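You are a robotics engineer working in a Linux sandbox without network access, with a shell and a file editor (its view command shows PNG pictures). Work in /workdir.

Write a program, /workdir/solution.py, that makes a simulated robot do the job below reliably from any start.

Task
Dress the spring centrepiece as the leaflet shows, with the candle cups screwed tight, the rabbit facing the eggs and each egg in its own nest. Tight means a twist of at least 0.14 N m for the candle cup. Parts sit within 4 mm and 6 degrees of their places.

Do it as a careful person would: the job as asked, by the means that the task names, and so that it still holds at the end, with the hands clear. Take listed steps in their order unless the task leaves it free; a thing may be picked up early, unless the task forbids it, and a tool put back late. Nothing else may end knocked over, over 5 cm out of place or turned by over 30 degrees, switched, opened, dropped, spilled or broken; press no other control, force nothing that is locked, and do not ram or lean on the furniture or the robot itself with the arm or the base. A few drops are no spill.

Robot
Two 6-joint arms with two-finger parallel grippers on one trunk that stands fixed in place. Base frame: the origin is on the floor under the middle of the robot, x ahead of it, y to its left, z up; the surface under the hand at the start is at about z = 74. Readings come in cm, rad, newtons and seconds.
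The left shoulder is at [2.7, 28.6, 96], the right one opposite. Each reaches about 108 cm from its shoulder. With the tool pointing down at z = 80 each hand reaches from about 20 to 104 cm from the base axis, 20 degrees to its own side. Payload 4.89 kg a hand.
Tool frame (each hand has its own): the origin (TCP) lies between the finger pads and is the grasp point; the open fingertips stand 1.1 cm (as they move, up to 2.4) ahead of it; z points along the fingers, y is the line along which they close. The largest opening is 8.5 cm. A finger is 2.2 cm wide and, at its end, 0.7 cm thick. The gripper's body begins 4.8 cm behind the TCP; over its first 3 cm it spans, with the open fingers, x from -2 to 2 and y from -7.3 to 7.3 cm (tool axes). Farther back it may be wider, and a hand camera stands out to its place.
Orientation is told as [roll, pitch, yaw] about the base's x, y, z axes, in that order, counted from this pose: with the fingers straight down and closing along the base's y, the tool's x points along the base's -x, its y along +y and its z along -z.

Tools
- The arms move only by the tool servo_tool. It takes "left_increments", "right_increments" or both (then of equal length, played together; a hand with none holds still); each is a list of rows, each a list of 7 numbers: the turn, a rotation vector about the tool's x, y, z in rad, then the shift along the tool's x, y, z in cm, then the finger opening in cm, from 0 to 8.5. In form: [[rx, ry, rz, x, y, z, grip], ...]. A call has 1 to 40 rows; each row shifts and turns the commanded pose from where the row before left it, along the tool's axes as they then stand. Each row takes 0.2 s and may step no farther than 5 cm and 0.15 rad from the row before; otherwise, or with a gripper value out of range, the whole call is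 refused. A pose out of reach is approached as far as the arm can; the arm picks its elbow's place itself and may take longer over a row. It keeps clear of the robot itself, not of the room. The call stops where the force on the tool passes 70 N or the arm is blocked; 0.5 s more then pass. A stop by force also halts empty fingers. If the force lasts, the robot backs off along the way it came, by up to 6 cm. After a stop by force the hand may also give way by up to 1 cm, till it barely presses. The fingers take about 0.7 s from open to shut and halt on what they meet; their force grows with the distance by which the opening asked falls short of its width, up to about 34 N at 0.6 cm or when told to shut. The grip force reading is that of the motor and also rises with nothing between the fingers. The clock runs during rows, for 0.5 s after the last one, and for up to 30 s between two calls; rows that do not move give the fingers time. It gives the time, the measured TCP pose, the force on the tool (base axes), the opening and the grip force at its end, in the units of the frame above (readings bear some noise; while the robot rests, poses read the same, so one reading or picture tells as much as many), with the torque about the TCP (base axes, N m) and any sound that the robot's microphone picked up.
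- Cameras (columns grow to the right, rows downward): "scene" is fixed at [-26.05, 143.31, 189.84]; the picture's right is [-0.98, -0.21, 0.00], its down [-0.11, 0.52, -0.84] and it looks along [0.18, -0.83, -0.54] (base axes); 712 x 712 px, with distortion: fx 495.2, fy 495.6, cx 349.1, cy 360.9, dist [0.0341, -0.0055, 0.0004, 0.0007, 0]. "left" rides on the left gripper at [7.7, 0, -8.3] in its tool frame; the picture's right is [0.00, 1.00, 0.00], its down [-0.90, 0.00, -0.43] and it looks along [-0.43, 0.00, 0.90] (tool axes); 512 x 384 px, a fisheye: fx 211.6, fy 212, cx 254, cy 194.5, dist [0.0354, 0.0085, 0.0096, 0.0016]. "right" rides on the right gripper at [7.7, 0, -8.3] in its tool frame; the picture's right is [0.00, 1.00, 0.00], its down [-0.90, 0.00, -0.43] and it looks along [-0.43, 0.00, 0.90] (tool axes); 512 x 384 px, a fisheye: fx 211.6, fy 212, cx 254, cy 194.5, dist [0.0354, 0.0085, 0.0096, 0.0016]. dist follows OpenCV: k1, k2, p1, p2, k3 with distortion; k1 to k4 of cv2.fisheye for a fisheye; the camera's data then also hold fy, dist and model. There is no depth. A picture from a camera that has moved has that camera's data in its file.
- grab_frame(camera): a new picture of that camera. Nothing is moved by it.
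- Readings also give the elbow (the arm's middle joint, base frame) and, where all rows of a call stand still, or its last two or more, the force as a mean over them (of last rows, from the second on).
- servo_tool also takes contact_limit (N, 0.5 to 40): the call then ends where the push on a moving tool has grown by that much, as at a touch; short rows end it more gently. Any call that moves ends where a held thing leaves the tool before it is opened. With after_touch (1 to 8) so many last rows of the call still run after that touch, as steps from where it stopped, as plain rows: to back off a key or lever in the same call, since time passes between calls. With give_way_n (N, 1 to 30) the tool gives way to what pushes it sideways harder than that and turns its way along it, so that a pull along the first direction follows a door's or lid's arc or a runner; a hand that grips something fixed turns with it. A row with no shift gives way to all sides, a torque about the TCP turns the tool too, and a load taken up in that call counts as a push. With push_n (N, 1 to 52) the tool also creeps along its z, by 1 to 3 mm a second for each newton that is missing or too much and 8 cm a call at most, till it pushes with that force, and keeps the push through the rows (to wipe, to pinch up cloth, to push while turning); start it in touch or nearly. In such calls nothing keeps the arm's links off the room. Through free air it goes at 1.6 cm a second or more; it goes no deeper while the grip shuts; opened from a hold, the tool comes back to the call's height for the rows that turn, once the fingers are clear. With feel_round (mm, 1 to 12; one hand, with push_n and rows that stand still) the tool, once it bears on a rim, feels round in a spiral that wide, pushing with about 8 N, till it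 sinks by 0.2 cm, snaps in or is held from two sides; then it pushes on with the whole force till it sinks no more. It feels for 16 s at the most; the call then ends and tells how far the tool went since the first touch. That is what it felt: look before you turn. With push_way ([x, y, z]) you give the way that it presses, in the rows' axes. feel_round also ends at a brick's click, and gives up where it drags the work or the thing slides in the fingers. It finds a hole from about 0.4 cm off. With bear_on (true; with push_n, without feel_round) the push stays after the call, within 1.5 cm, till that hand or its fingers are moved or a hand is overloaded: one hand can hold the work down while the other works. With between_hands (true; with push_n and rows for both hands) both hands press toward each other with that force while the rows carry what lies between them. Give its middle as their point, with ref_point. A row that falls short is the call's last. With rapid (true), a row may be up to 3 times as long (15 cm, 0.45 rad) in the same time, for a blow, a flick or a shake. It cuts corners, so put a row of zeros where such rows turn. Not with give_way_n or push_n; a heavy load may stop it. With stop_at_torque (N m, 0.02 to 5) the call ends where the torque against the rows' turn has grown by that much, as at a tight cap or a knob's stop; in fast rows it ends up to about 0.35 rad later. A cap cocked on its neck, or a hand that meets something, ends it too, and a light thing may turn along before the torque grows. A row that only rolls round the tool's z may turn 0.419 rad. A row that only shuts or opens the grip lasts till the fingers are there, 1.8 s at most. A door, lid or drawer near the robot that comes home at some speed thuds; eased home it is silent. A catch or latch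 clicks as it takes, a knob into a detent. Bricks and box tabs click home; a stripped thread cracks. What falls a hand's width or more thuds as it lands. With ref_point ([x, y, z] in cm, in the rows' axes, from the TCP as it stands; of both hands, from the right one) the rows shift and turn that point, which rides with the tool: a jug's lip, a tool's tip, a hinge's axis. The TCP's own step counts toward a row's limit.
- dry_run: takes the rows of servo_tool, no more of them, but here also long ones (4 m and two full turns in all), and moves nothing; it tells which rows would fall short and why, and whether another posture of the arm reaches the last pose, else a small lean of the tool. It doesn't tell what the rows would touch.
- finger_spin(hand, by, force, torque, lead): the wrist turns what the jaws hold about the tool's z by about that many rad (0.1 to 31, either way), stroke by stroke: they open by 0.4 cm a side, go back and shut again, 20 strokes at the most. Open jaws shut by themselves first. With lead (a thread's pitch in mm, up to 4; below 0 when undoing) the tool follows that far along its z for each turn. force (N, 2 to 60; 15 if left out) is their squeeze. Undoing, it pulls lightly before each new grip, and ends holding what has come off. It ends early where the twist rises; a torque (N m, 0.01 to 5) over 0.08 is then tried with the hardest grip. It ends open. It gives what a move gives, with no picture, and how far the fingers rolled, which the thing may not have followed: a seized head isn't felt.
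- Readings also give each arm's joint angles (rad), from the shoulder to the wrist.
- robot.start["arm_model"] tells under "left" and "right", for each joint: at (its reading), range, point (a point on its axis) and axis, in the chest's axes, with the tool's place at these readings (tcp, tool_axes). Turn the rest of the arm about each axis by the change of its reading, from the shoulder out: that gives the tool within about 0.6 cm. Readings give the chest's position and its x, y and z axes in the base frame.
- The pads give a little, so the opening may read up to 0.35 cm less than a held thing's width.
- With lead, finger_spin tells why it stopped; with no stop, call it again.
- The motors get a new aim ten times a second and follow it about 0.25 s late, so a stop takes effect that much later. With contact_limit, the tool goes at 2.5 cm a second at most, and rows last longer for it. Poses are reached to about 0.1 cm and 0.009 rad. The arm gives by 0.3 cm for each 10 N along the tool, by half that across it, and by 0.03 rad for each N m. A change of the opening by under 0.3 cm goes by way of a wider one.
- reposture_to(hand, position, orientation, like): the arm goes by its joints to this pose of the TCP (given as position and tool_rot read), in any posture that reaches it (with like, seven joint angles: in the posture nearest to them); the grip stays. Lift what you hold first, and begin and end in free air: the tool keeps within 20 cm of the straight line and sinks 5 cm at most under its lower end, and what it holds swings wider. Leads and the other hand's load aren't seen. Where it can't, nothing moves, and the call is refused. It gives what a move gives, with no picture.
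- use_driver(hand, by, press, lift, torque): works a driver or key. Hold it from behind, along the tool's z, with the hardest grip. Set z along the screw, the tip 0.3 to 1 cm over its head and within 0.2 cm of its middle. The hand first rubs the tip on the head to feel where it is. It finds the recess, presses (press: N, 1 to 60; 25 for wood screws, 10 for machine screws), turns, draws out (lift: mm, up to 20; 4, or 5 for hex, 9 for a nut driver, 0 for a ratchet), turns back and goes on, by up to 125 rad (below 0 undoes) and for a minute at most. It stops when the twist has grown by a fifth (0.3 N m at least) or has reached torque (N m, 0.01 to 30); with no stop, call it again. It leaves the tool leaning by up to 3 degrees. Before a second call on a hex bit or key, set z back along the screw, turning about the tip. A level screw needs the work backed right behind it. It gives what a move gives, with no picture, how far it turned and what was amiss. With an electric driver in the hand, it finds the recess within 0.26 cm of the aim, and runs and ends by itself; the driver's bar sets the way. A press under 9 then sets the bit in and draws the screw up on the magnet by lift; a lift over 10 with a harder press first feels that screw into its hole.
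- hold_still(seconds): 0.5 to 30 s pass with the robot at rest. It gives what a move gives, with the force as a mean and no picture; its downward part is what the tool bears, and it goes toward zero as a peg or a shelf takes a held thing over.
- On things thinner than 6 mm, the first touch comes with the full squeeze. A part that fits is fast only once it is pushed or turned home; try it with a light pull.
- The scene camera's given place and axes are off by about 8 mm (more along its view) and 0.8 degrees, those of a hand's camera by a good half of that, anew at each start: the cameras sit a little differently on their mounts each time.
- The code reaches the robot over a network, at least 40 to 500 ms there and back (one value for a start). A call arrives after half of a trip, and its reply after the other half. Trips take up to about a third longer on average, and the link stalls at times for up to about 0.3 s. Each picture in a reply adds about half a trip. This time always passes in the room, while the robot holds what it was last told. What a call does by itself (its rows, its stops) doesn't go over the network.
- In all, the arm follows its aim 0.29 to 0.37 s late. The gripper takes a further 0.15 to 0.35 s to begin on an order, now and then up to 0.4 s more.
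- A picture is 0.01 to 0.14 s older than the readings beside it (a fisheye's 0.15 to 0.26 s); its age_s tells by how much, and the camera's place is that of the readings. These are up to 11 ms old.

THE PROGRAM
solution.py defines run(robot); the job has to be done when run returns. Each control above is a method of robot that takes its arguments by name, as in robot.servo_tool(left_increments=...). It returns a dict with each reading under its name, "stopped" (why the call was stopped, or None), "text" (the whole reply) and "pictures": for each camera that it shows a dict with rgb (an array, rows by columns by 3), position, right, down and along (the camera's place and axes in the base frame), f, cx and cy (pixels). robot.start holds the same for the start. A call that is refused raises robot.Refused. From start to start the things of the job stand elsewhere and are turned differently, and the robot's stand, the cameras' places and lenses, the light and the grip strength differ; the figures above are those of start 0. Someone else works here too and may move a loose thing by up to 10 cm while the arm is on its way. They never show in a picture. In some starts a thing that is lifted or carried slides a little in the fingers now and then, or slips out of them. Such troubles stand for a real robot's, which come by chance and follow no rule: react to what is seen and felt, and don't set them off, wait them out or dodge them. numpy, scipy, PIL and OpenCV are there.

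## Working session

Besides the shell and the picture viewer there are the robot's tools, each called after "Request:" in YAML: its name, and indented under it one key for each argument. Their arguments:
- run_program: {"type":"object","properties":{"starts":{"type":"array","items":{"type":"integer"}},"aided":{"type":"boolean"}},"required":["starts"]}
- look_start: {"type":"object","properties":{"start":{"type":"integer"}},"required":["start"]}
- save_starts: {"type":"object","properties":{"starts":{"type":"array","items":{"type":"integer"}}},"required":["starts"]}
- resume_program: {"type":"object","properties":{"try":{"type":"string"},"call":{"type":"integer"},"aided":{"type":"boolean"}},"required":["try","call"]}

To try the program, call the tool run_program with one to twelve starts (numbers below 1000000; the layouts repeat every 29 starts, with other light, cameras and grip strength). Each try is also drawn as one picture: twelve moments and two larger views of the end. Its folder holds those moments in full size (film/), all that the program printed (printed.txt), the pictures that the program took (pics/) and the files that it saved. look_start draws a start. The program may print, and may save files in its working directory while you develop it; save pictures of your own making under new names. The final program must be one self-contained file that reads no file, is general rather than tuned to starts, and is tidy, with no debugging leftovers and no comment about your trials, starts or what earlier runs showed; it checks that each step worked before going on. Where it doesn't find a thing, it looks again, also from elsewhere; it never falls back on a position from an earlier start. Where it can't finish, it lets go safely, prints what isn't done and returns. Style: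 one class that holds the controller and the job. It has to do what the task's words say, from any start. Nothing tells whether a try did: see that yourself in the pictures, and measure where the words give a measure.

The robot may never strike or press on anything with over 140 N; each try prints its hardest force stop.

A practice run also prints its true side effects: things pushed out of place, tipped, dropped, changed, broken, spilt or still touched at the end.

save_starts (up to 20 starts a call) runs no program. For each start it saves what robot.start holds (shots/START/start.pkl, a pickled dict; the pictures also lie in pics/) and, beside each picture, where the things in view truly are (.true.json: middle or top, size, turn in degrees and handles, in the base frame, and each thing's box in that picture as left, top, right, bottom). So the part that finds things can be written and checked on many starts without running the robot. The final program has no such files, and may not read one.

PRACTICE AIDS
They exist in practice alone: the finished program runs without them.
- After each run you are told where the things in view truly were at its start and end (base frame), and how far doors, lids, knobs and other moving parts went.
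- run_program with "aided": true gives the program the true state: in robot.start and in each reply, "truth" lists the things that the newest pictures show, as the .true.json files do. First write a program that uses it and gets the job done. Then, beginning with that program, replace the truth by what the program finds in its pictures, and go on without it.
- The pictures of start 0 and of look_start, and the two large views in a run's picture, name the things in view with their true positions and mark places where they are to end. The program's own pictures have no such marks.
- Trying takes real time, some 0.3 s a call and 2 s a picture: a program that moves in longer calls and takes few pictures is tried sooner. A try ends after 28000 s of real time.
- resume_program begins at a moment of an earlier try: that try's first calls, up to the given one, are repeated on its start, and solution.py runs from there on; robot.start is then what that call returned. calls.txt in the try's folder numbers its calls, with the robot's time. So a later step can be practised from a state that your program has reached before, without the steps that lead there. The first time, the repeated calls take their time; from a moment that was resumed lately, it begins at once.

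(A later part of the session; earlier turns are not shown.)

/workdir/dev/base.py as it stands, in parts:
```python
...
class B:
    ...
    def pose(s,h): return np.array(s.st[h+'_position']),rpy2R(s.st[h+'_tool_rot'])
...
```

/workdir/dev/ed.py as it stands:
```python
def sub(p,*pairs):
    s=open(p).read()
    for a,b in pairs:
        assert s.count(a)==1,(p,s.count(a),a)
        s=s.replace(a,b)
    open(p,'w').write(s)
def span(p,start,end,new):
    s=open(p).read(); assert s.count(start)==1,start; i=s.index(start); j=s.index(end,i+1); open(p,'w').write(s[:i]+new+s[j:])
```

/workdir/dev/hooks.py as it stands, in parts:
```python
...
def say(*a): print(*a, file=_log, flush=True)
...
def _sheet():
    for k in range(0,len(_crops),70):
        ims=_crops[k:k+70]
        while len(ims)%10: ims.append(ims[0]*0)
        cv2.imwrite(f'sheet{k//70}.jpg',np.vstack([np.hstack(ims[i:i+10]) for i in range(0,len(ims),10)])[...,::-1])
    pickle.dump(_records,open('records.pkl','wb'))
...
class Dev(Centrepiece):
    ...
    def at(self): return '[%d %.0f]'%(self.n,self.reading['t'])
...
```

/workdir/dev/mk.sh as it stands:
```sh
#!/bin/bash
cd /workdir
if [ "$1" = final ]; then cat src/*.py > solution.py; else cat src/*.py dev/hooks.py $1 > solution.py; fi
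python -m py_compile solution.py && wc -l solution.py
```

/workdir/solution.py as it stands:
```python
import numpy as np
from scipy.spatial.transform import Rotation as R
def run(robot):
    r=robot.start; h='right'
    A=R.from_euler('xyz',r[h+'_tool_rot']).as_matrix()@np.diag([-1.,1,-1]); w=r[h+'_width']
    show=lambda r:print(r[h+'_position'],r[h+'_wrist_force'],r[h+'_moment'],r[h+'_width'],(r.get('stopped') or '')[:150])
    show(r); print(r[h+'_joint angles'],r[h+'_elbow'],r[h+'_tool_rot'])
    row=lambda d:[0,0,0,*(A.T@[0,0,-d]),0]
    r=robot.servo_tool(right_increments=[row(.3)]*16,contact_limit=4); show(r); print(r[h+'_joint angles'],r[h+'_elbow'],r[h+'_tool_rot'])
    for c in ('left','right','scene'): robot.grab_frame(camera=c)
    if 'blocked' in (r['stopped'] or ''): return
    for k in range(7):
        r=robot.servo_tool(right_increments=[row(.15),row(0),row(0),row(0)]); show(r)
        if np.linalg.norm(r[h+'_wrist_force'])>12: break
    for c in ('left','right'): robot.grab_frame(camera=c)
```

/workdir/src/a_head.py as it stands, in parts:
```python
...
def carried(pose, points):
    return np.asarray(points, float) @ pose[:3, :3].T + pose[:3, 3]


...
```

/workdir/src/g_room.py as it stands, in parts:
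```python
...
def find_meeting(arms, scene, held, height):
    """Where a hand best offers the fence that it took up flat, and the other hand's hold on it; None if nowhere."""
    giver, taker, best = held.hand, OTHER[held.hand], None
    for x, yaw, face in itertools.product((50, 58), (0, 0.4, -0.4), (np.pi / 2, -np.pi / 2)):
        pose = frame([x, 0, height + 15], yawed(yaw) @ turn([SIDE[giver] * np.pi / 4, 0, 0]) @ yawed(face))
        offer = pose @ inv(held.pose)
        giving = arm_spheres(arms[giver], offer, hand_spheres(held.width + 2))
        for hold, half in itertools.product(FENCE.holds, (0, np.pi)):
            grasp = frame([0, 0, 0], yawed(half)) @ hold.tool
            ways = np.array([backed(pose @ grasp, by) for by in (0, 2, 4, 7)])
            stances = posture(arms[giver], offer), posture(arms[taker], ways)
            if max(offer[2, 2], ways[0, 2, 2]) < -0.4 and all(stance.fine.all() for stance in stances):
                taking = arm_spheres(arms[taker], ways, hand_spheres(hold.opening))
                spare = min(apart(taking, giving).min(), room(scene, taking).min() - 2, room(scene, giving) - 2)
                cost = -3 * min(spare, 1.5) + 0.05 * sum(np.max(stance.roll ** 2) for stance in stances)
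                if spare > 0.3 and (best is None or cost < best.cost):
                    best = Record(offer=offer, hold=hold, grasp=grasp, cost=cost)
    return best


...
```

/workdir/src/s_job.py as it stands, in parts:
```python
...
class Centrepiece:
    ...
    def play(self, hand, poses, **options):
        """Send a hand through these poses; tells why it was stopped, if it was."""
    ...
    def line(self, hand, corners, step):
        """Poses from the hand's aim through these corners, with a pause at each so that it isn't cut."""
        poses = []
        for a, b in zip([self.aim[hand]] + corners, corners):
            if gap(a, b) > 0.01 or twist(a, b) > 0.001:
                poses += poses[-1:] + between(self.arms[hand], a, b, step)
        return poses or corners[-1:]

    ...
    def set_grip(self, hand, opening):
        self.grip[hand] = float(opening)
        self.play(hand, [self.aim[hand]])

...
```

```bash
cd /workdir && cat src/c_cam.py src/d_fit.py src/e_find.py; cat dev/t_meet.py; cat dev/odd.py
```

```text
# ---------------------------------------------------------------- pictures

TONE_SPREAD = np.float32([0.16, 0.08, 0.08])


def project(view, points):
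    """Pixel of each point in a fisheye picture."""
    d = (np.asarray(points, float) - view.pose[:3, 3]) @ view.pose[:3, :3]
    r = np.hypot(d[..., 0], d[..., 1]) + 1e-9
    t = np.minimum(np.arctan2(r, d[..., 2]), 1.5)
    t2, k = t * t, view.dist
    scale = t * (1 + t2 * (k[0] + t2 * (k[1] + t2 * (k[2] + t2 * k[3])))) / r
    return view.centre + view.focal * d[..., :2] * scale[..., None]


def sample(image, pixels):
    """Bilinear samples of an image, zero outside it."""
    flat = np.asarray(pixels, np.float32).reshape(-1, 2)
    padded = np.zeros((1024 * (len(flat) // 1024 + 1), 2), np.float32)
    padded[:len(flat)] = flat
    out = cv2.remap(image, padded.reshape(-1, 1024, 2), None, cv2.INTER_LINEAR)
    return out.reshape((-1,) + image.shape[2:])[:len(flat)].reshape(np.shape(pixels)[:-1] + image.shape[2:])


def silhouette(view, pieces, grow=0):
    """Mask of the pixels that these convex point sets cover."""
    mask = np.zeros(view.rgb.shape[:2], np.uint8)
    for piece in pieces:
        hull = cv2.convexHull(project(view, piece).astype(np.float32))
        cv2.fillConvexPoly(mask, np.round(hull * 8).astype(np.int32), 1, shift=3)
    if grow:
        mask = cv2.dilate(mask, cv2.getStructuringElement(cv2.MORPH_ELLIPSE, (2 * grow + 1,) * 2))
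    return mask > 0


def tones(rgb):
    """Log brightness and two log colour ratios: their steps don't depend on exposure or colour cast."""
    r, g, b = np.moveaxis(np.log(np.asarray(rgb, np.float32) + 25), -1, 0)
    return np.stack([(r + 2 * g + b) / 4, 2.0 * (r - g), 1.2 * (g - b)], -1)


def make_view(picture, hand, mount, grippers):
    """A picture with its camera, its tones balanced on the table's wood and the pixels that no gripper covers."""
    tool = grippers[hand][0]
    view = Record(hand=hand, tool=tool, pose=tool @ mount, picture=picture, grippers=grippers, maps={},
                  rgb=picture["rgb"], dist=picture["dist"], centre=np.array([picture["cx"], picture["cy"]]),
                  focal=np.array([picture["f"], picture["fy"]]))
    rows, columns = view.rgb.shape[:2]
    free = np.linalg.norm(grid(np.arange(rows), np.arange(columns))[..., ::-1] - view.centre, axis=2) < 0.48 * columns
    free[[0, 1, -2, -1]] = False
    pieces = [carried(pose, piece) for pose, width in grippers.values() for piece in gripper_pieces(width)]
    ahead = [piece for piece in pieces if (unit(piece - view.pose[:3, 3]) @ view.pose[:3, 2]).max() > 0.3]
    view.free = (free & ~silhouette(view, ahead, 2)).astype(np.uint8)
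    view.tones = tones(cv2.GaussianBlur(view.rgb.astype(np.float32), (0, 0), 0.6))
    off = (view.tones - tones(TINTS["wood"][1]))[::2, ::2][view.free[::2, ::2] > 0]
    woody = off[(np.abs(off) < [0.7, 0.16, 0.14]).all(1)]
    if len(woody) > 600:
        view.tones -= np.median(woody, 0) * [0.8, 1, 1]
    return view


def sees(view, points):
    return sample(view.free, project(view, points)) > 0


def nearness(view, tint):
    """For each pixel, how near its tones come to the shades of a material."""
    if tint not in view.maps:
        shades = tones(TINTS[tint]) / TONE_SPREAD
        pixels = view.tones / TONE_SPREAD
        least = np.inf
        for a, b in zip(shades, shades[1:]):
            along = (pixels - a) @ unit(b - a).astype(np.float32)
            past = along - np.clip(along, 0, np.linalg.norm(b - a))
            least = np.minimum(least, np.square(pixels - a) @ np.ones(3, np.float32) - along ** 2 + past ** 2)
        view.maps[tint] = ((1 + least / 4) ** -3).astype(np.float16)
    return view.maps[tint].astype(np.float32)


def likeness(view, tints):
    """For each pixel, from 0 to 255: whether it shows one of these materials rather than table or moss."""
    key = tuple(tints)
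    if key not in view.maps:
        own = np.max([nearness(view, tint) for tint in tints], 0)
        view.maps[key] = (255 * own / (own + nearness(view, "wood") + nearness(view, "moss") + 0.04)).astype(np.uint8)
    return view.maps[key]


def peak_offset(a, b, c):
    """Where the parabola through three samples peaks, from the middle one."""
    return np.clip(0.5 * (a - c) / np.minimum(a - 2 * b + c, -1e-6), -1, 1)


def find_rings(view, bed, reach, sweep):
    """The bed's cream rings near a guess of its pose: their numbers and pixels, and the pose that they suggest."""
    res = 12
    half = np.array([12.0, 19.0]) + reach + 18 * sweep
    flat = grid(*[np.arange(-h, h, 1 / res) for h in half], [BED_TOP])[:, :, 0]
    pixels = project(view, carried(bed, flat))
    light = sample(view.rgb.astype(np.float32) @ np.float32([1, 0, 1]), pixels)
    seen = sample(view.free, pixels).astype(np.float32)
    maps = {}
    for radius in set(RINGS[:, 2]):
        n = int((radius + 0.35) * res)
        d = np.linalg.norm(grid(*[np.arange(-n, n + 1) / res] * 2), axis=2)
        ring = np.exp(-0.5 * ((d - radius) / 0.13) ** 2).astype(np.float32)
        match = np.pad(cv2.matchTemplate(light, ring, cv2.TM_CCOEFF_NORMED), n)
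        maps[radius] = np.maximum(match, 0) * (cv2.blur(seen, (2 * n + 1,) * 2) > 0.97)
    broad = {radius: cv2.dilate(m, np.ones((3, 3))) for radius, m in maps.items()}
    shifts = grid(*[np.arange(-reach, reach + 0.01, 0.15)] * 2).reshape(-1, 2)
    best = (-1.0, 0.0, None)
    for angle in np.arange(-sweep, sweep + 0.001, 0.012):
        spots = RINGS[:, :2] @ yawed(angle)[:2, :2].T + half
        total = sum(sample(broad[r], ((spot + shifts) * res)[:, ::-1]) ** 2 for spot, r in zip(spots, RINGS[:, 2]))
        if total.max() > best[0]:
            best = (total.max(), angle, shifts[total.argmax()])
    moved = frame([*best[2], 0], yawed(best[1]))
    numbers, found = [], []
    for k, (a, b, radius) in enumerate(RINGS):
        i, j = np.round((carried(moved, [a, b, 0])[:2] + half) * res).astype(int)
        window = maps[radius][i - 5:i + 6, j - 5:j + 6]
        u, v = np.unravel_index(window.argmax(), window.shape)
        if window[u, v] > 0.55 and 0 < u < 10 and 0 < v < 10 and window[u - 1:u + 2, v - 1:v + 2].min() > 0:
            spot = [i - 5 + u + peak_offset(*window[u - 1:u + 2, v]), j - 5 + v + peak_offset(*window[u, v - 1:v + 2])]
            numbers.append(k)
            found.append([*(np.array(spot) / res - half), BED_TOP])
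    return Record(numbers=numbers, pixels=project(view, carried(bed, np.reshape(found, (-1, 3)))), bed=bed @ moved)


def ring_errors(view, rings, bed):
    spots = np.c_[RINGS[rings.numbers, :2], np.full(len(rings.numbers), BED_TOP)]
    return (project(view, carried(bed, spots)) - rings.pixels).ravel()


def find_bed(view, height):
    """Rings of the largest green patch in the picture."""
    flat = grid(np.arange(20, 120, 0.5), np.arange(-70, 70, 0.5), [height + BED_TOP])[:, :, 0]
    r, g, b = sample(view.rgb, project(view, flat)).transpose(2, 0, 1)
    green = ((g > 0.98 * r) & (g > 1.3 * b + 5) & sees(view, flat)).astype(np.uint8)
    count, labels, stats, _ = cv2.connectedComponentsWithStats(cv2.morphologyEx(green, cv2.MORPH_OPEN, np.ones((3, 3))))
    if count < 2:
        return None
    patch = flat[labels == 1 + stats[1:, cv2.CC_STAT_AREA].argmax()][:, :2]
    centre, size, angle = cv2.minAreaRect(patch.astype(np.float32))
    angle = np.radians(angle) + (np.pi / 2 if size[0] > size[1] else 0)
    options = [find_rings(view, frame([*centre, height], yawed(angle + k)), 5.0, 0.12) for k in (0, np.pi)]
    best = max(options, key=lambda rings: len(rings.numbers))
    return best if len(best.numbers) >= 8 else None


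def calibrate(views, mounts, bed, reach, sweep):
    """The cameras' mounts and the bed's pose that best explain the rings, and how many fit in each camera."""
    sightings = [(view, find_rings(view, bed, reach, sweep)) for view in views]
    sightings = [(view, rings) for view, rings in sightings if len(rings.numbers) > 3]
    slack = np.array([1, 1, 1, 0.02, 0.02, 0.02] * 2 + [3, 3, 0.1, 0.1])

    def unpack(p):
        return ({hand: nudged(mounts[hand], p[6 * i:6 * i + 6]) for i, hand in enumerate(HANDS)},
                nudged(bed, [*p[12:15], 0, 0, p[15]]))

    def errors(p):
        tried, pose = unpack(p)
        for view, _ in sightings:
            view.pose = view.tool @ tried[view.hand]
        return np.concatenate([0.3 * p / slack] + [ring_errors(view, rings, pose) for view, rings in sightings])

    solved = least_squares(errors, np.zeros(16), loss="soft_l1", f_scale=0.3, x_scale=slack).x
    fitting = np.linalg.norm(errors(solved)[16:].reshape(-1, 2), axis=1) < 1.0
    hands = np.array([view.hand for view, rings in sightings for _ in rings.numbers], str)
    return (*unpack(solved), [fitting[hands == hand].sum() for hand in HANDS])


# ---------------------------------------------------------------- outlines

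NOTHING = np.zeros((0, 4))


def outline(kind, pose, eye, step=0.3):
    """Points on a thing's outline as seen from the eye, and the outline's normals, in the base frame."""
    eye = (eye - pose[:3, 3]) @ pose[:3, :3]
    depth = np.linalg.norm(kind.middle - eye)
    look = (kind.middle - eye) / depth
    across = unit(np.cross(look, [0.31, 0.57, 0.76]))
    plane = np.array([across, np.cross(look, across)]).T
    flatten = lambda p: (p - eye) @ plane * depth / np.maximum((p - eye) @ look, 1.0)[:, None]
    hulls, ends, owners = [], [], []
    for i, piece in enumerate(kind.pieces + kind.rims):
        flat = flatten(piece)
        order = cv2.convexHull(flat.astype(np.float32), returnPoints=False)[:, 0]
        hulls.append(flat[order])
        loop = piece[np.append(order, order[0])]
        run = np.append(0, np.cumsum(np.linalg.norm(np.diff(flat[np.append(order, order[0])], axis=0), axis=1)))
        n = max(4, int(run[-1] / step))
        at = np.interp((np.arange(n) + 0.5) * run[-1] / n, run, np.arange(len(run)))
        ends.append(np.c_[loop[at.astype(int)], loop[at.astype(int) + 1], at % 1])
        owners += [i] * n
    ends, owners = np.vstack(ends), np.array(owners)
    a, b = ends[:, :3], ends[:, 3:6]
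    points = a + (b - a) * ends[:, 6:]
    flat, keep = flatten(points), np.ones(len(points), bool)
    for i, hull in enumerate(hulls[:len(kind.pieces)]):
        keep &= (owners == i) | (owners >= len(kind.pieces)) | ~inside(hull, flat, 0.05)
    if kind.rims:
        keep &= (owners < len(hulls) - 1) | inside(hulls[-2], flat, -0.12)
    return carried(pose, points[keep]), unit(np.cross(b - eye, a - eye))[keep] @ pose[:3, :3].T


def hidden(eye, points, spheres):
    """Which of the points lie behind any of the spheres (x, y, z, radius)."""
    rays, to = unit(points - eye), spheres[:, :3] - eye
    far = np.linalg.norm(to, axis=1) + 1e-6
    axis = unit(rays.mean(0))
    cone = np.arccos(np.clip((rays @ axis).min(), -1, 1)) + np.arcsin(np.minimum(spheres[:, 3] / far, 1))
    near = to @ axis > far * np.cos(np.minimum(cone, np.pi))
    along = rays @ to[near].T
    return ((far[near] ** 2 - along ** 2 < spheres[near, 3] ** 2) & (along > 0)
            & (along < np.linalg.norm(points - eye, axis=1)[:, None] - 0.8)).any(1)


def find_edges(view, kind, points, normals, reach):
    """For each outline point: how far out along its normal the picture has an edge, how clear it is, and px per cm."""
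    pixels = project(view, points)
    way = (project(view, points + 0.02 * normals) - pixels) / 0.02
    scale = np.linalg.norm(way, axis=1) + 1e-6
    span = max(2.0, reach * np.median(scale))
    t = np.arange(-int(2 * span) - 5, int(2 * span) + 4) / 2
    lines = pixels[:, None] + t[:, None] * unit(way)[:, None]
    line = sample(view.tones, lines)
    jump = np.linalg.norm(line[:, 6:] - line[:, 2:-4], axis=2)
    own = 0.35 + 0.65 * np.minimum(sample(likeness(view, kind.tints), lines)[:, 1:-7] / 130, 1)
    t = t[4:-2]
    peak = (jump[:, 1:-1] >= jump[:, 2:]) & (jump[:, 1:-1] > jump[:, :-2])
    merit = np.sqrt(jump[:, 1:-1]) * peak * own * np.exp(-0.5 * (t[1:-1] / span * 1.3) ** 2)
    rows, k = np.arange(len(points)), merit.argmax(1)
    a, b, c = (jump[rows, k + i] for i in range(3))
    clear = np.clip((b - 0.03) / 0.12, 0, 1) * (merit.max(1) > 0) * own[rows, k]
    return (t[k + 1] + 0.5 * peak_offset(a, b, c)) / scale, clear, scale


def draw_to_edges(kind, pose, views, slack, blockers, floor, reaches, axes):
    """Move an outline onto the edges in the pictures, looking for them within each of the reaches in turn."""
    moved = np.zeros(6)
    for reach in reaches:
        middle = carried(pose, kind.middle)
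        normal, pull = np.diag(1 / np.square(slack)), -moved / np.square(slack)
        hits = shown = merit = 0.0
        for view in views:
            eye = view.pose[:3, 3]
            points, normals = outline(kind, pose, eye, max(0.3, kind.radius / 25))
            visible = sees(view, points) & (points[:, 2] > floor) & ~hidden(eye, points, blockers)
            if visible.sum() < 6:
                continue
            out, clear, scale = find_edges(view, kind, points[visible], normals[visible], reach)
            rows = np.c_[normals @ axes, np.cross(points - middle, normals) @ axes][visible]
            noise = np.hypot(0.5 / scale, 0.06 + kind.radius / 300)
            weight = clear / (1 + (out / np.maximum(noise, 0.5 * reach)) ** 2) ** 2 / noise ** 2 / 3
            normal, pull = normal + rows.T @ (rows * weight[:, None]), pull + rows.T @ (weight * out)
            matched = clear * np.exp(-0.5 * (out / (1.5 * noise)) ** 2)
            hits, shown = hits + matched.sum() / len(points), shown + visible.mean()
            merit += (matched - 0.3).sum()
        step = np.linalg.solve(normal, pull)
        moved += step
        pose = frame(middle + axes @ step[:3], turn(axes @ step[3:])) @ shifted(pose, -middle)
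    return Record(pose=pose, score=hits / max(shown, 0.4), shown=shown, merit=merit, views=views)


def fit(kind, pose, views, slack, blockers=NOTHING, floor=-np.inf, reach=0.8, axes=np.eye(3)):
    """Fit a thing's outline to pictures. slack: how far it may shift along the axes and turn about them."""
    reaches = [reach] + [r for r in (1.2, 0.8, 0.5, 0.3, 0.2, 0.15) if kind.radius / 60 < r < reach]
    fits = [draw_to_edges(kind, pose, views, slack, blockers, floor, reaches, axes)]
    if kind.rims:
        # Rings inside one another can settle a wall's thickness off, so start again all round.
        fits += [draw_to_edges(kind, shifted(fits[0].pose, by), views, slack, blockers, floor, (0.25, 0.2, 0.15), axes)
                 for by in lathe([(0.38, 0)], 6)]
    found = max(fits, key=lambda found: found.merit)
    if kind.turns == 24:
        axis = found.pose[:3, 2]
        spin = np.arctan2(axis[1], axis[0]) if lean(found.pose) > 0.15 else 0.0
        found.pose = frame(found.pose[:3, 3], turn(swing(UP, axis)) @ yawed(spin))
    return found


def insight(kind, pose, eye, blockers):
    """What a picture from the eye would tell about the place of a thing's foot and its turn, as an information matrix."""
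    points, normals = outline(kind, pose, eye, 0.5)
    rows = np.c_[normals, np.cross(points - pose[:3, 3], normals)][~hidden(eye, points, blockers)]
    return rows.T @ rows / (0.01 + (np.linalg.norm(eye - pose[:3, 3]) / 250) ** 2)


def is_absent(kind, pose, views, blockers, floor):
    """Whether the pictures plainly show a thing's spot without the thing."""
    found = draw_to_edges(kind, pose, views, [0.5, 0.5, 0.2, 0.03, 0.03, 0.1], blockers, floor, (0.6, 0.3, 0.2), np.eye(3))
    return found.shown > 0.45 and found.score < 0.3


def sweep(kind, pose, views, shifts, band):
    """The shift at which the outline best parts the thing's colours from others: that contrast, and the pose."""
    total = np.zeros(len(shifts))
    for view in views:
        points, normals = outline(kind, pose, view.pose[:3, 3], max(0.5, kind.radius / 12))
        visible = sees(view, points)
        if visible.sum() > 5:
            pixels = project(view, points[visible])
            slopes = project(view, points[visible, None] + np.eye(3)) - pixels[:, None]
            out = band * np.einsum("nk,nkp->np", normals[visible], slopes)
            pixels = (pixels + np.tensordot(shifts, slopes, (1, 1))).astype(np.float32)
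            inner, outer = (sample(likeness(view, kind.tints), pixels + s * out.astype(np.float32)) for s in (-1, 1))
            total += (inner.sum(1) - 0.8 * outer.sum(1)) / 255
    return total.max(), shifted(pose, shifts[total.argmax()])


def best_views(views, point, count):
    """The nearest views that have this point in the picture."""
    around = point + 1.5 * np.vstack([np.eye(3), -np.eye(3)])
    rank = lambda view: np.linalg.norm(view.pose[:3, 3] - point) / (sees(view, around).mean() + 0.01)
    return [view for view in sorted(views, key=rank)[:count] if sees(view, around).any()]


# ---------------------------------------------------------------- finding things

def evidence(views, spots, blur=0.7):
    """A function that tells, for each spot, how well the pictures agree that a material is there."""
    pixels = [project(view, spots).astype(np.float32) for view in views]
    weights = [(sample(view.free, p) * (40 / np.linalg.norm(spots - view.pose[:3, 3], axis=-1)) ** 3).astype(np.float32)
               for view, p in zip(views, pixels)]
    sigmas = [blur * view.focal[0] / (view.pose[2, 3] - spots[..., 2].mean()) for view in views]
    return lambda picture: sum(w * sample(cv2.GaussianBlur(picture(view).astype(np.float32), (0, 0), sigma), p)
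                               for view, p, w, sigma in zip(views, pixels, weights, sigmas)) / (sum(weights) + 0.1)


def find_table(views, height):
    """The lowest and the highest corner of the wooden table top."""
    spots = grid(np.arange(10, 135, 0.5), np.arange(-100, 100, 0.5), [height])[:, :, 0]
    wood = evidence(views, spots, 0.3)(lambda view: nearness(view, "wood")) > 0.25
    _, labels, stats, _ = cv2.connectedComponentsWithStats(
        cv2.morphologyEx(wood.astype(np.uint8), cv2.MORPH_OPEN, np.ones((5, 5))))
    patch = spots[np.isin(labels, 1 + np.flatnonzero(stats[1:, cv2.CC_STAT_AREA] > 600))]
    return (patch.min(0), patch.max(0)) if len(patch) else None


def find_leaflet(views, bed):
    """The leaflet's stand, which faces the robot from behind the bed."""
    shifts = block(np.arange(9, 36, 0.8), np.arange(-14, 14, 0.8), [0])
    _, pose = max((sweep(LEAFLET, frame(bed[:3, 3], yawed(yaw)), views, shifts, 1.0) for yaw in (-0.06, 0, 0.06)),
                  key=lambda trial: trial[0])
    return fit(LEAFLET, pose, views, [2, 2, 0.01, 0.001, 0.001, 0.1], reach=2.0)


def over_table(view, table, leaflet):
    """Mask of the pixels that show the table top or what is on it, without the leaflet."""
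    if "table" not in view.maps:
        corners = block(*np.transpose(table)[:2], table[0][2:])[[0, 1, 3, 2, 0]]
        border = np.vstack([np.linspace(a, b, 40) for a, b in zip(corners, corners[1:])])
        mask = cv2.fillPoly(np.zeros_like(view.free), [np.round(project(view, border)).astype(np.int32)], 1)
        slices = [np.clip(piece, [-99, y, 0], [99, y + 4, 99]) for piece in LEAFLET.pieces for y in np.arange(-21, 21, 4)]
        view.maps["table"] = mask * view.free * ~silhouette(view, [carried(leaflet, piece) for piece in slices], 2)
    return view.maps["table"]


def postures(kind, fallen):
    """The turns in which a thing may be found: standing, or lying in any of its ways."""
    yaws = np.arange(24) * np.pi / 12
    standing = [yawed(yaw) for yaw in yaws[:24 // kind.turns]]
    lying = [yawed(yaw) @ rest for rest in kind.rests for yaw in yaws[:24 if abs(rest[2, 2]) < 0.99 else 1]]
    return standing + lying if fallen else standing


def floor_for(kind, pose, height):
    """The height below which a thing is hidden, where it stands in a hole."""
    return height + BED_TOP if lean(pose) < 0.15 and (kind.racked or pose[2, 3] > height + 0.6) else -np.inf


def refit(kind, pose, views, height, blockers, reach=0.8):
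    """Fit a thing that is at rest, making use of the table or the rack where it stands on one."""
    floor = floor_for(kind, pose, height)
    if lean(pose) < 0.15 and abs(pose[2, 3] - height - kind.racked) < 0.6:
        pose = frame([*pose[:2, 3], height + kind.racked], yawed(heading(pose)))
        tilting = 0.02 if kind.racked else 0.001
        return fit(kind, pose, views, [2, 2, 0.01, tilting, tilting, 0.5], blockers, floor, reach)
    return fit(kind, pose, views, [2, 2, 0.5, 0.2, 0.2, 0.5], blockers, floor, reach)


def recognise(kind, spot, fallen, views, height, blockers):
    """The best fit of a thing whose core lies near the spot: first roughly, then about the core that was found."""
    views = best_views(views, spot, 3)
    best = Record(pose=frame(spot - kind.core), score=0.0, shown=0.0, merit=0.0, views=views)
    for roam, offset in ((kind.roam, 0.0), (0.4, 0.13)):
        step = max(0.4, roam / 7)
        across = np.arange(-roam, roam + 0.01, step)
        trials = []
        for axes in yawed(offset) @ postures(kind, fallen):
            pose = frame(spot - axes @ kind.core, axes)
            foot = carried(pose, kind.corners)[:, 2].min() - height
            levels = (0, 0.9, 1.8, 2.7) if fallen else (kind.racked,)
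            levels = [level - foot for level in levels if abs(level - foot) < roam + (0.6 if fallen else 2.5)]
            if levels:
                trials.append(sweep(kind, pose, views, block(across, across, levels), max(0.3, 0.6 * step)))
        trials.sort(key=lambda trial: -trial[0])
        for contrast, pose in trials[:3] + [trial for trial in trials[3:] if lean(trial[1]) < 0.15][:1]:
            found = refit(kind, pose, views, height, blockers, 2.5 * step) if contrast > 2 else best
            best = found if found.merit > best.merit else best
        spot = carried(best.pose, kind.core)
        if not 0.3 < best.score < 0.78 or len(trials) == 1:
            break
    return best


def as_blockers(things):
    """Spheres that stand for these things where they may hide something."""
    clouds = [np.c_[carried(thing.pose, thing.kind.cloud), np.full(len(thing.kind.cloud), 0.45)] for thing in things]
    return np.vstack([NOTHING] + clouds)


def search(kind, count, fallen, views, spots, strength, height, known):
    """The best fits of up to count things of a kind, tried where its colour is strongest and no known thing is."""
    blockers = as_blockers(known)
    taken = cKDTree(np.vstack([blockers[:, :3], -UP] + [carried(thing.pose, thing.kind.core) for thing in known]))
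    spots, strength = spots[strength > 0.15], strength[strength > 0.15]
    strength[taken.query(spots, distance_upper_bound=1.6)[0] < 1.5] = 0
    fits = []
    for tries in range(count + 9):
        if not strength.any() or sum(found.score > 0.68 for found in fits) >= count and tries > count:
            break
        spot = spots[strength.argmax()]
        found = recognise(kind, spot, fallen, views, height, blockers)
        strength[np.linalg.norm((spots - spot)[:, :2], axis=1) < 2.5] = 0
        core, cloud = carried(found.pose, kind.core), carried(found.pose, kind.cloud)
        if found.score > 0.5 and found.shown > 0.7 and np.mean(taken.query(cloud)[0] < 0.6) < 0.45:
            footprint = cKDTree(cloud[:, :2])
            strength[footprint.query(spots[:, :2], distance_upper_bound=1.6)[0] < 1.5] = 0
            rivals = [other for other in fits if np.linalg.norm(carried(other.pose, kind.core) - core) < 2.5]
            fits = [other for other in fits if all(other is not rival for rival in rivals)]
            fits.append(max(rivals + [found], key=lambda found: found.merit))
    return sorted(fits, key=lambda found: -found.score)[:count]


exec(open('/workdir/dev/fake.py').read())
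rng=np.random.default_rng(1); R=Run('017_start19'); n=[r['n'] for r in R.rec if r['held']=='fence'][-1]
c=at_record('017_start19',n); t=c.held.thing; c.held=None; K=FENCE; aims=dict(c.aim)
for p in c.places[:4]: p.done=True
for k in range(14):
    c.held=None; c.aim=dict(aims)
    while True:
        onbed=k>=10
        xy=carried(c.bed,[rng.uniform(-8,8),rng.uniform(-15,15),0])[:2] if onbed else c.bed[:2,3]+[rng.uniform(-25,8),rng.uniform(-30,45)]
        axes=yawed(rng.uniform(0,6.28))@K.rests[0]; P=frame([*xy,c.height+onbed*BED_TOP-(K.corners@axes[2]).min()],axes)
        cl=carried(P,K.cloud)+[0,0,.3]
        if room(c.scene(t),np.c_[cl,0*cl[:,0]][None])[0]>.15: break
    t.pose=P; t0=time.time()
    try: p=c.plan(t,c.places[4])
    except LookupError: print(xy,'NONE'); continue
    c.held=Record(hand=p.hand,thing=t,pose=inv(p.pick.tool)@P,width=5.8,opening=6.8); c.aim[p.hand]=shifted(p.pick.tool,2.2*UP); t.pose=shifted(P,2.2*UP)
    m=find_meeting(c.arms,c.scene(t),c.held,c.height); o=OTHER[p.hand]
    if m is None: print(xy,'no meeting'); continue
    r1=c.route(p.hand,m.offer); c.aim[p.hand]=m.offer; t.pose=m.offer@c.held.pose; c.aim[o]=pointing([50,SIDE[o]*35,105]); c.grip[o]=c.reading[o+'_width']=2.6
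    r2=c.route(o,backed(t.pose@m.grasp,7),c.body(p.hand))
    c.held=Record(hand=o,thing=t,pose=inv(m.grasp),width=.8,opening=2); g=c.rate_held(c.places[4])
    print(xy,p.hand,'room %.1f'%p.pick.room,'cost %.1f'%m.cost,m.offer[:3,3],m.offer[:3,2],m.grasp[:3,3],m.grasp[:3,2],r1 is not None,r2 is not None,g and '%.1f'%g.cost,'%.1fs'%(time.time()-t0))
import sys,re,itertools
# prints only the unusual lines of a log, each with the plan it belongs to
for d in sys.argv[1:]:
    print('=====',d); plan=None; last=None; rep=0; review=False
    for l in open(d+'/log.txt'):
        l=re.sub(r' +',' ',l.rstrip()); l=re.sub(r'stopped in row \d+ \(\w+ hand\):|; the commanded pose.*?(?= \[)| cpu \d+','',l)
        body=l.split('] ',1)[-1]
        if 'REVIEW' in l: plan=l; continue
        if 'PLAN' in l:
            plan=l; c=float(re.search(r'cost ([\d.]+)',l).group(1))
            if c<8.5: continue
        else:
            odd=any(w in l for w in('TROUBLE','SEARCH','NEIGH','AGAIN','LOST','REFUSED','lose','Trace','Error','File','HAND','DROP')) or ('inspect' in l and 'FAILED' in l) or ('servo_tool' in l and 'feel_round' not in l) or "['" in l and 'missing' in l
            m=re.search(r'held ([\d.]+)/[\d.]+ \[(.*?)\] \[(.*?)\]',l)
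            if m: odd=odd or float(m.group(1))<.48 or max(abs(float(x)) for x in m.group(2).split())>.45 or max(abs(float(x)) for x in m.group(3).split())>9
            if 'lower FAILED' in l: rep+=1; odd=odd or rep>1
            if 'lower True' in l: rep=0
            if not odd: continue
        if body==last: continue
        last=body
        if plan: print(plan[:150]); 
        if plan!=l: print('    ',l[:190])
        plan=None
```

```bash
cd /workdir && python - <<'E'
exec(open('dev/ed.py').read())
sub('src/g_room.py',("""                cost = -3 * min(spare, 1.5) + 0.05 * sum(np.max(stance.roll ** 2) for stance in stances)
""","""                cost = 12 * grasp[2, 2] - 3 * min(spare, 1.5) + 0.05 * sum(np.max(stance.roll ** 2) for stance in stances)
"""))
E
dev/mk.sh && cat dev/fake.py && timeout 550 python dev/t_meet.py
```

```text
1748 solution.py
exec(open('/workdir/dev/lib.py').read()); exec(open('/workdir/src/s_job.py').read())
def offline(s):
    class Rb: Refused=ValueError; start=pickle.load(open(f'/workdir/shots/{s}/start.pkl','rb'))
    return Centrepiece(Rb)
def at_record(name,n):
    R=Run(name); s=int(name.split('start')[1])%29; c=offline(s); v=R.view(n); r=v.rec
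    c.bed=r['bed']; c.height=c.bed[2,3]; c.table=r.get('table') or world(s)['table']
    c.mounts={h:[x for x in R.rec if x['hand']==h][-1]['mount'] for h in HANDS}
    for t in v.things:
        if t.kind is LEAFLET: c.leaflet.pose=t.pose
        else: [o for o in c.things if o.kind is t.kind and o.pose is None][0].pose=t.pose
    first=[x for x in R.rec if x['n']>50][0]
    c.solids=furniture(c.table)+racks([Record(kind=KIND[k],pose=p) for k,p in first['things']],c.height)
    for h,(T,w) in r['grippers'].items(): c.aim[h]=T; c.grip[h]=w; c.reading[h+'_width']=w
    if r['held']:
        _,_,h,t=min((np.linalg.norm(carried(t.pose,t.kind.core)-T[:3,3]),id(t),h,t) for t in c.known() if t.kind.name==r['held'] for h,(T,w) in r['grippers'].items())
        c.held=Record(hand=h,thing=t,pose=inv(c.aim[h])@t.pose,width=r['grippers'][h][1],opening=r['grippers'][h][1]+1)
    return c
[69.   30.11] left room 0.9 cost -16.2 [53.01 -0.95 93.29] [ 0.28 -0.65 -0.71] [-0.  -2.1  6.3] [ 0.  0. -1.] True True 1.9 2.6s
[53.02 15.34] left room 2.0 cost -16.5 [55.6  -2.05 93.29] [-0.   -0.71 -0.71] [0.  2.1 6.3] [ 0.  0. -1.] True True 2.0 2.7s
[63.   17.96] left room 0.9 cost -16.3 [48.59 -2.82 93.29] [ 0.28 -0.65 -0.71] [0.  2.1 6.3] [ 0.  0. -1.] True True 2.0 3.3s
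[53.42 -1.53] right room 1.8 cost -16.5 [55.6   2.05 93.29] [ 0.    0.71 -0.71] [-0.  -2.1  6.3] [ 0.  0. -1.] True True 1.4 2.7s
[60.22 16.47] left room -0.2 cost -16.3 [48.59 -2.82 93.29] [ 0.28 -0.65 -0.71] [0.  2.1 6.3] [ 0.  0. -1.] True True 2.0 3.1s
[ 52.31 -21.48] right room 2.0 cost -16.5 [55.6   2.05 93.29] [ 0.    0.71 -0.71] [-0.  -2.1  6.3] [ 0.  0. -1.] True True 1.4 2.5s
[55.61  6.32] right room 0.0 cost -16.5 [55.6   2.05 93.29] [ 0.    0.71 -0.71] [-0.  -2.1  6.3] [ 0.  0. -1.] True True 1.4 3.2s
[ 55.74 -25.93] right room 0.9 cost -16.5 [55.6   2.05 93.29] [ 0.    0.71 -0.71] [-0.  -2.1  6.3] [ 0.  0. -1.] True True 1.4 2.7s
[ 62.48 -17.69] right room 0.9 cost -16.3 [48.59  2.82 93.29] [ 0.28  0.65 -0.71] [-0.  -2.1  6.3] [ 0.  0. -1.] True True 1.4 2.3s
[68.81 17.71] left room 0.9 cost -16.2 [53.01 -0.95 93.29] [ 0.28 -0.65 -0.71] [-0.  -2.1  6.3] [ 0.  0. -1.] True True 1.9 2.7s
[ 82.57 -22.48] right room 0.3 cost -16.2 [53.01  0.95 93.29] [ 0.28  0.65 -0.71] [0.  2.1 6.3] [ 0.  0. -1.] True True 1.2 2.5s
[ 72.09 -14.35] right room 0.9 cost -16.5 [55.6   2.05 93.29] [ 0.    0.71 -0.71] [-0.  -2.1  6.3] [ 0.  0. -1.] True True 1.4 2.5s
[79.17 -5.38] left room 0.8 cost -16.5 [60.4  -2.05 93.29] [ 0.   -0.71 -0.71] [-0.  -2.1  6.3] [ 0.  0. -1.] True True 1.9 2.7s
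[72.45  3.52] right room 0.9 cost -16.2 [53.01  0.95 93.29] [ 0.28  0.65 -0.71] [0.  2.1 6.3] [ 0.  0. -1.] True True 1.2 2.4s
```

```bash
cd /workdir && cat > dev/x_drop.py <<'E'

_rng=[None]
class Dropper(Dev):
    def go(self,hand,corners,step=3.0):
        if self.held and self.held.hand==hand and step==2.2:
            k=self.held.thing.kind; key='egg' if 'egg' in k.name else 'candle' if k in (TALL,SHORT) else k.name
            self.seen[key]=self.seen.get(key,0)+1
            if self.drops.get(key)==self.seen[key]:
                poses=self.line(hand,corners,step); n=max(2,int(len(poses)*_rng[0].uniform(.3,.9)))
                self.play(hand,poses[:n])
                say(self.at(),'DROP',k.name,self.held.thing.pose[:3,3],'rel bed',carried(inv(self.bed),self.held.thing.pose[:3,3]))
                self.robot.servo_tool(**{hand+'_increments':[[0]*6+[min(8.5,self.held.width+1.5)]]})
                if self.play(hand,poses[n:] or poses[-1:]): raise RuntimeError('stopped')
                self.set_grip(hand,0); return
        super().go(hand,corners,step)
def run(robot):
    d=Dropper(robot); rng=_rng[0]=np.random.default_rng(int(abs(robot.start['pictures']['left']['f'])*1000))
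    d.seen={}; d.drops={'fence':int(rng.integers(1,4))}
    for k in rng.permutation(5)[:2]:
        key,n=[('candle cup',2),('carrot',4),('egg',4),('boxwood ball',4),('rabbit',1)][k]; d.drops[key]=int(rng.integers(1,n+1))
    print(d.drops)
    try: d.run()
    except KeyboardInterrupt: print('limit')
    except Exception: traceback.print_exc(); say(traceback.format_exc())
    finally:
        _sheet(); print(d.at(),'cpu %.0f mem %d'%(time.process_time(),resource.getrusage(0).ru_maxrss/1024))
LIMIT=1200
E
dev/mk.sh dev/x_drop.py
```

```text
1775 solution.py
```

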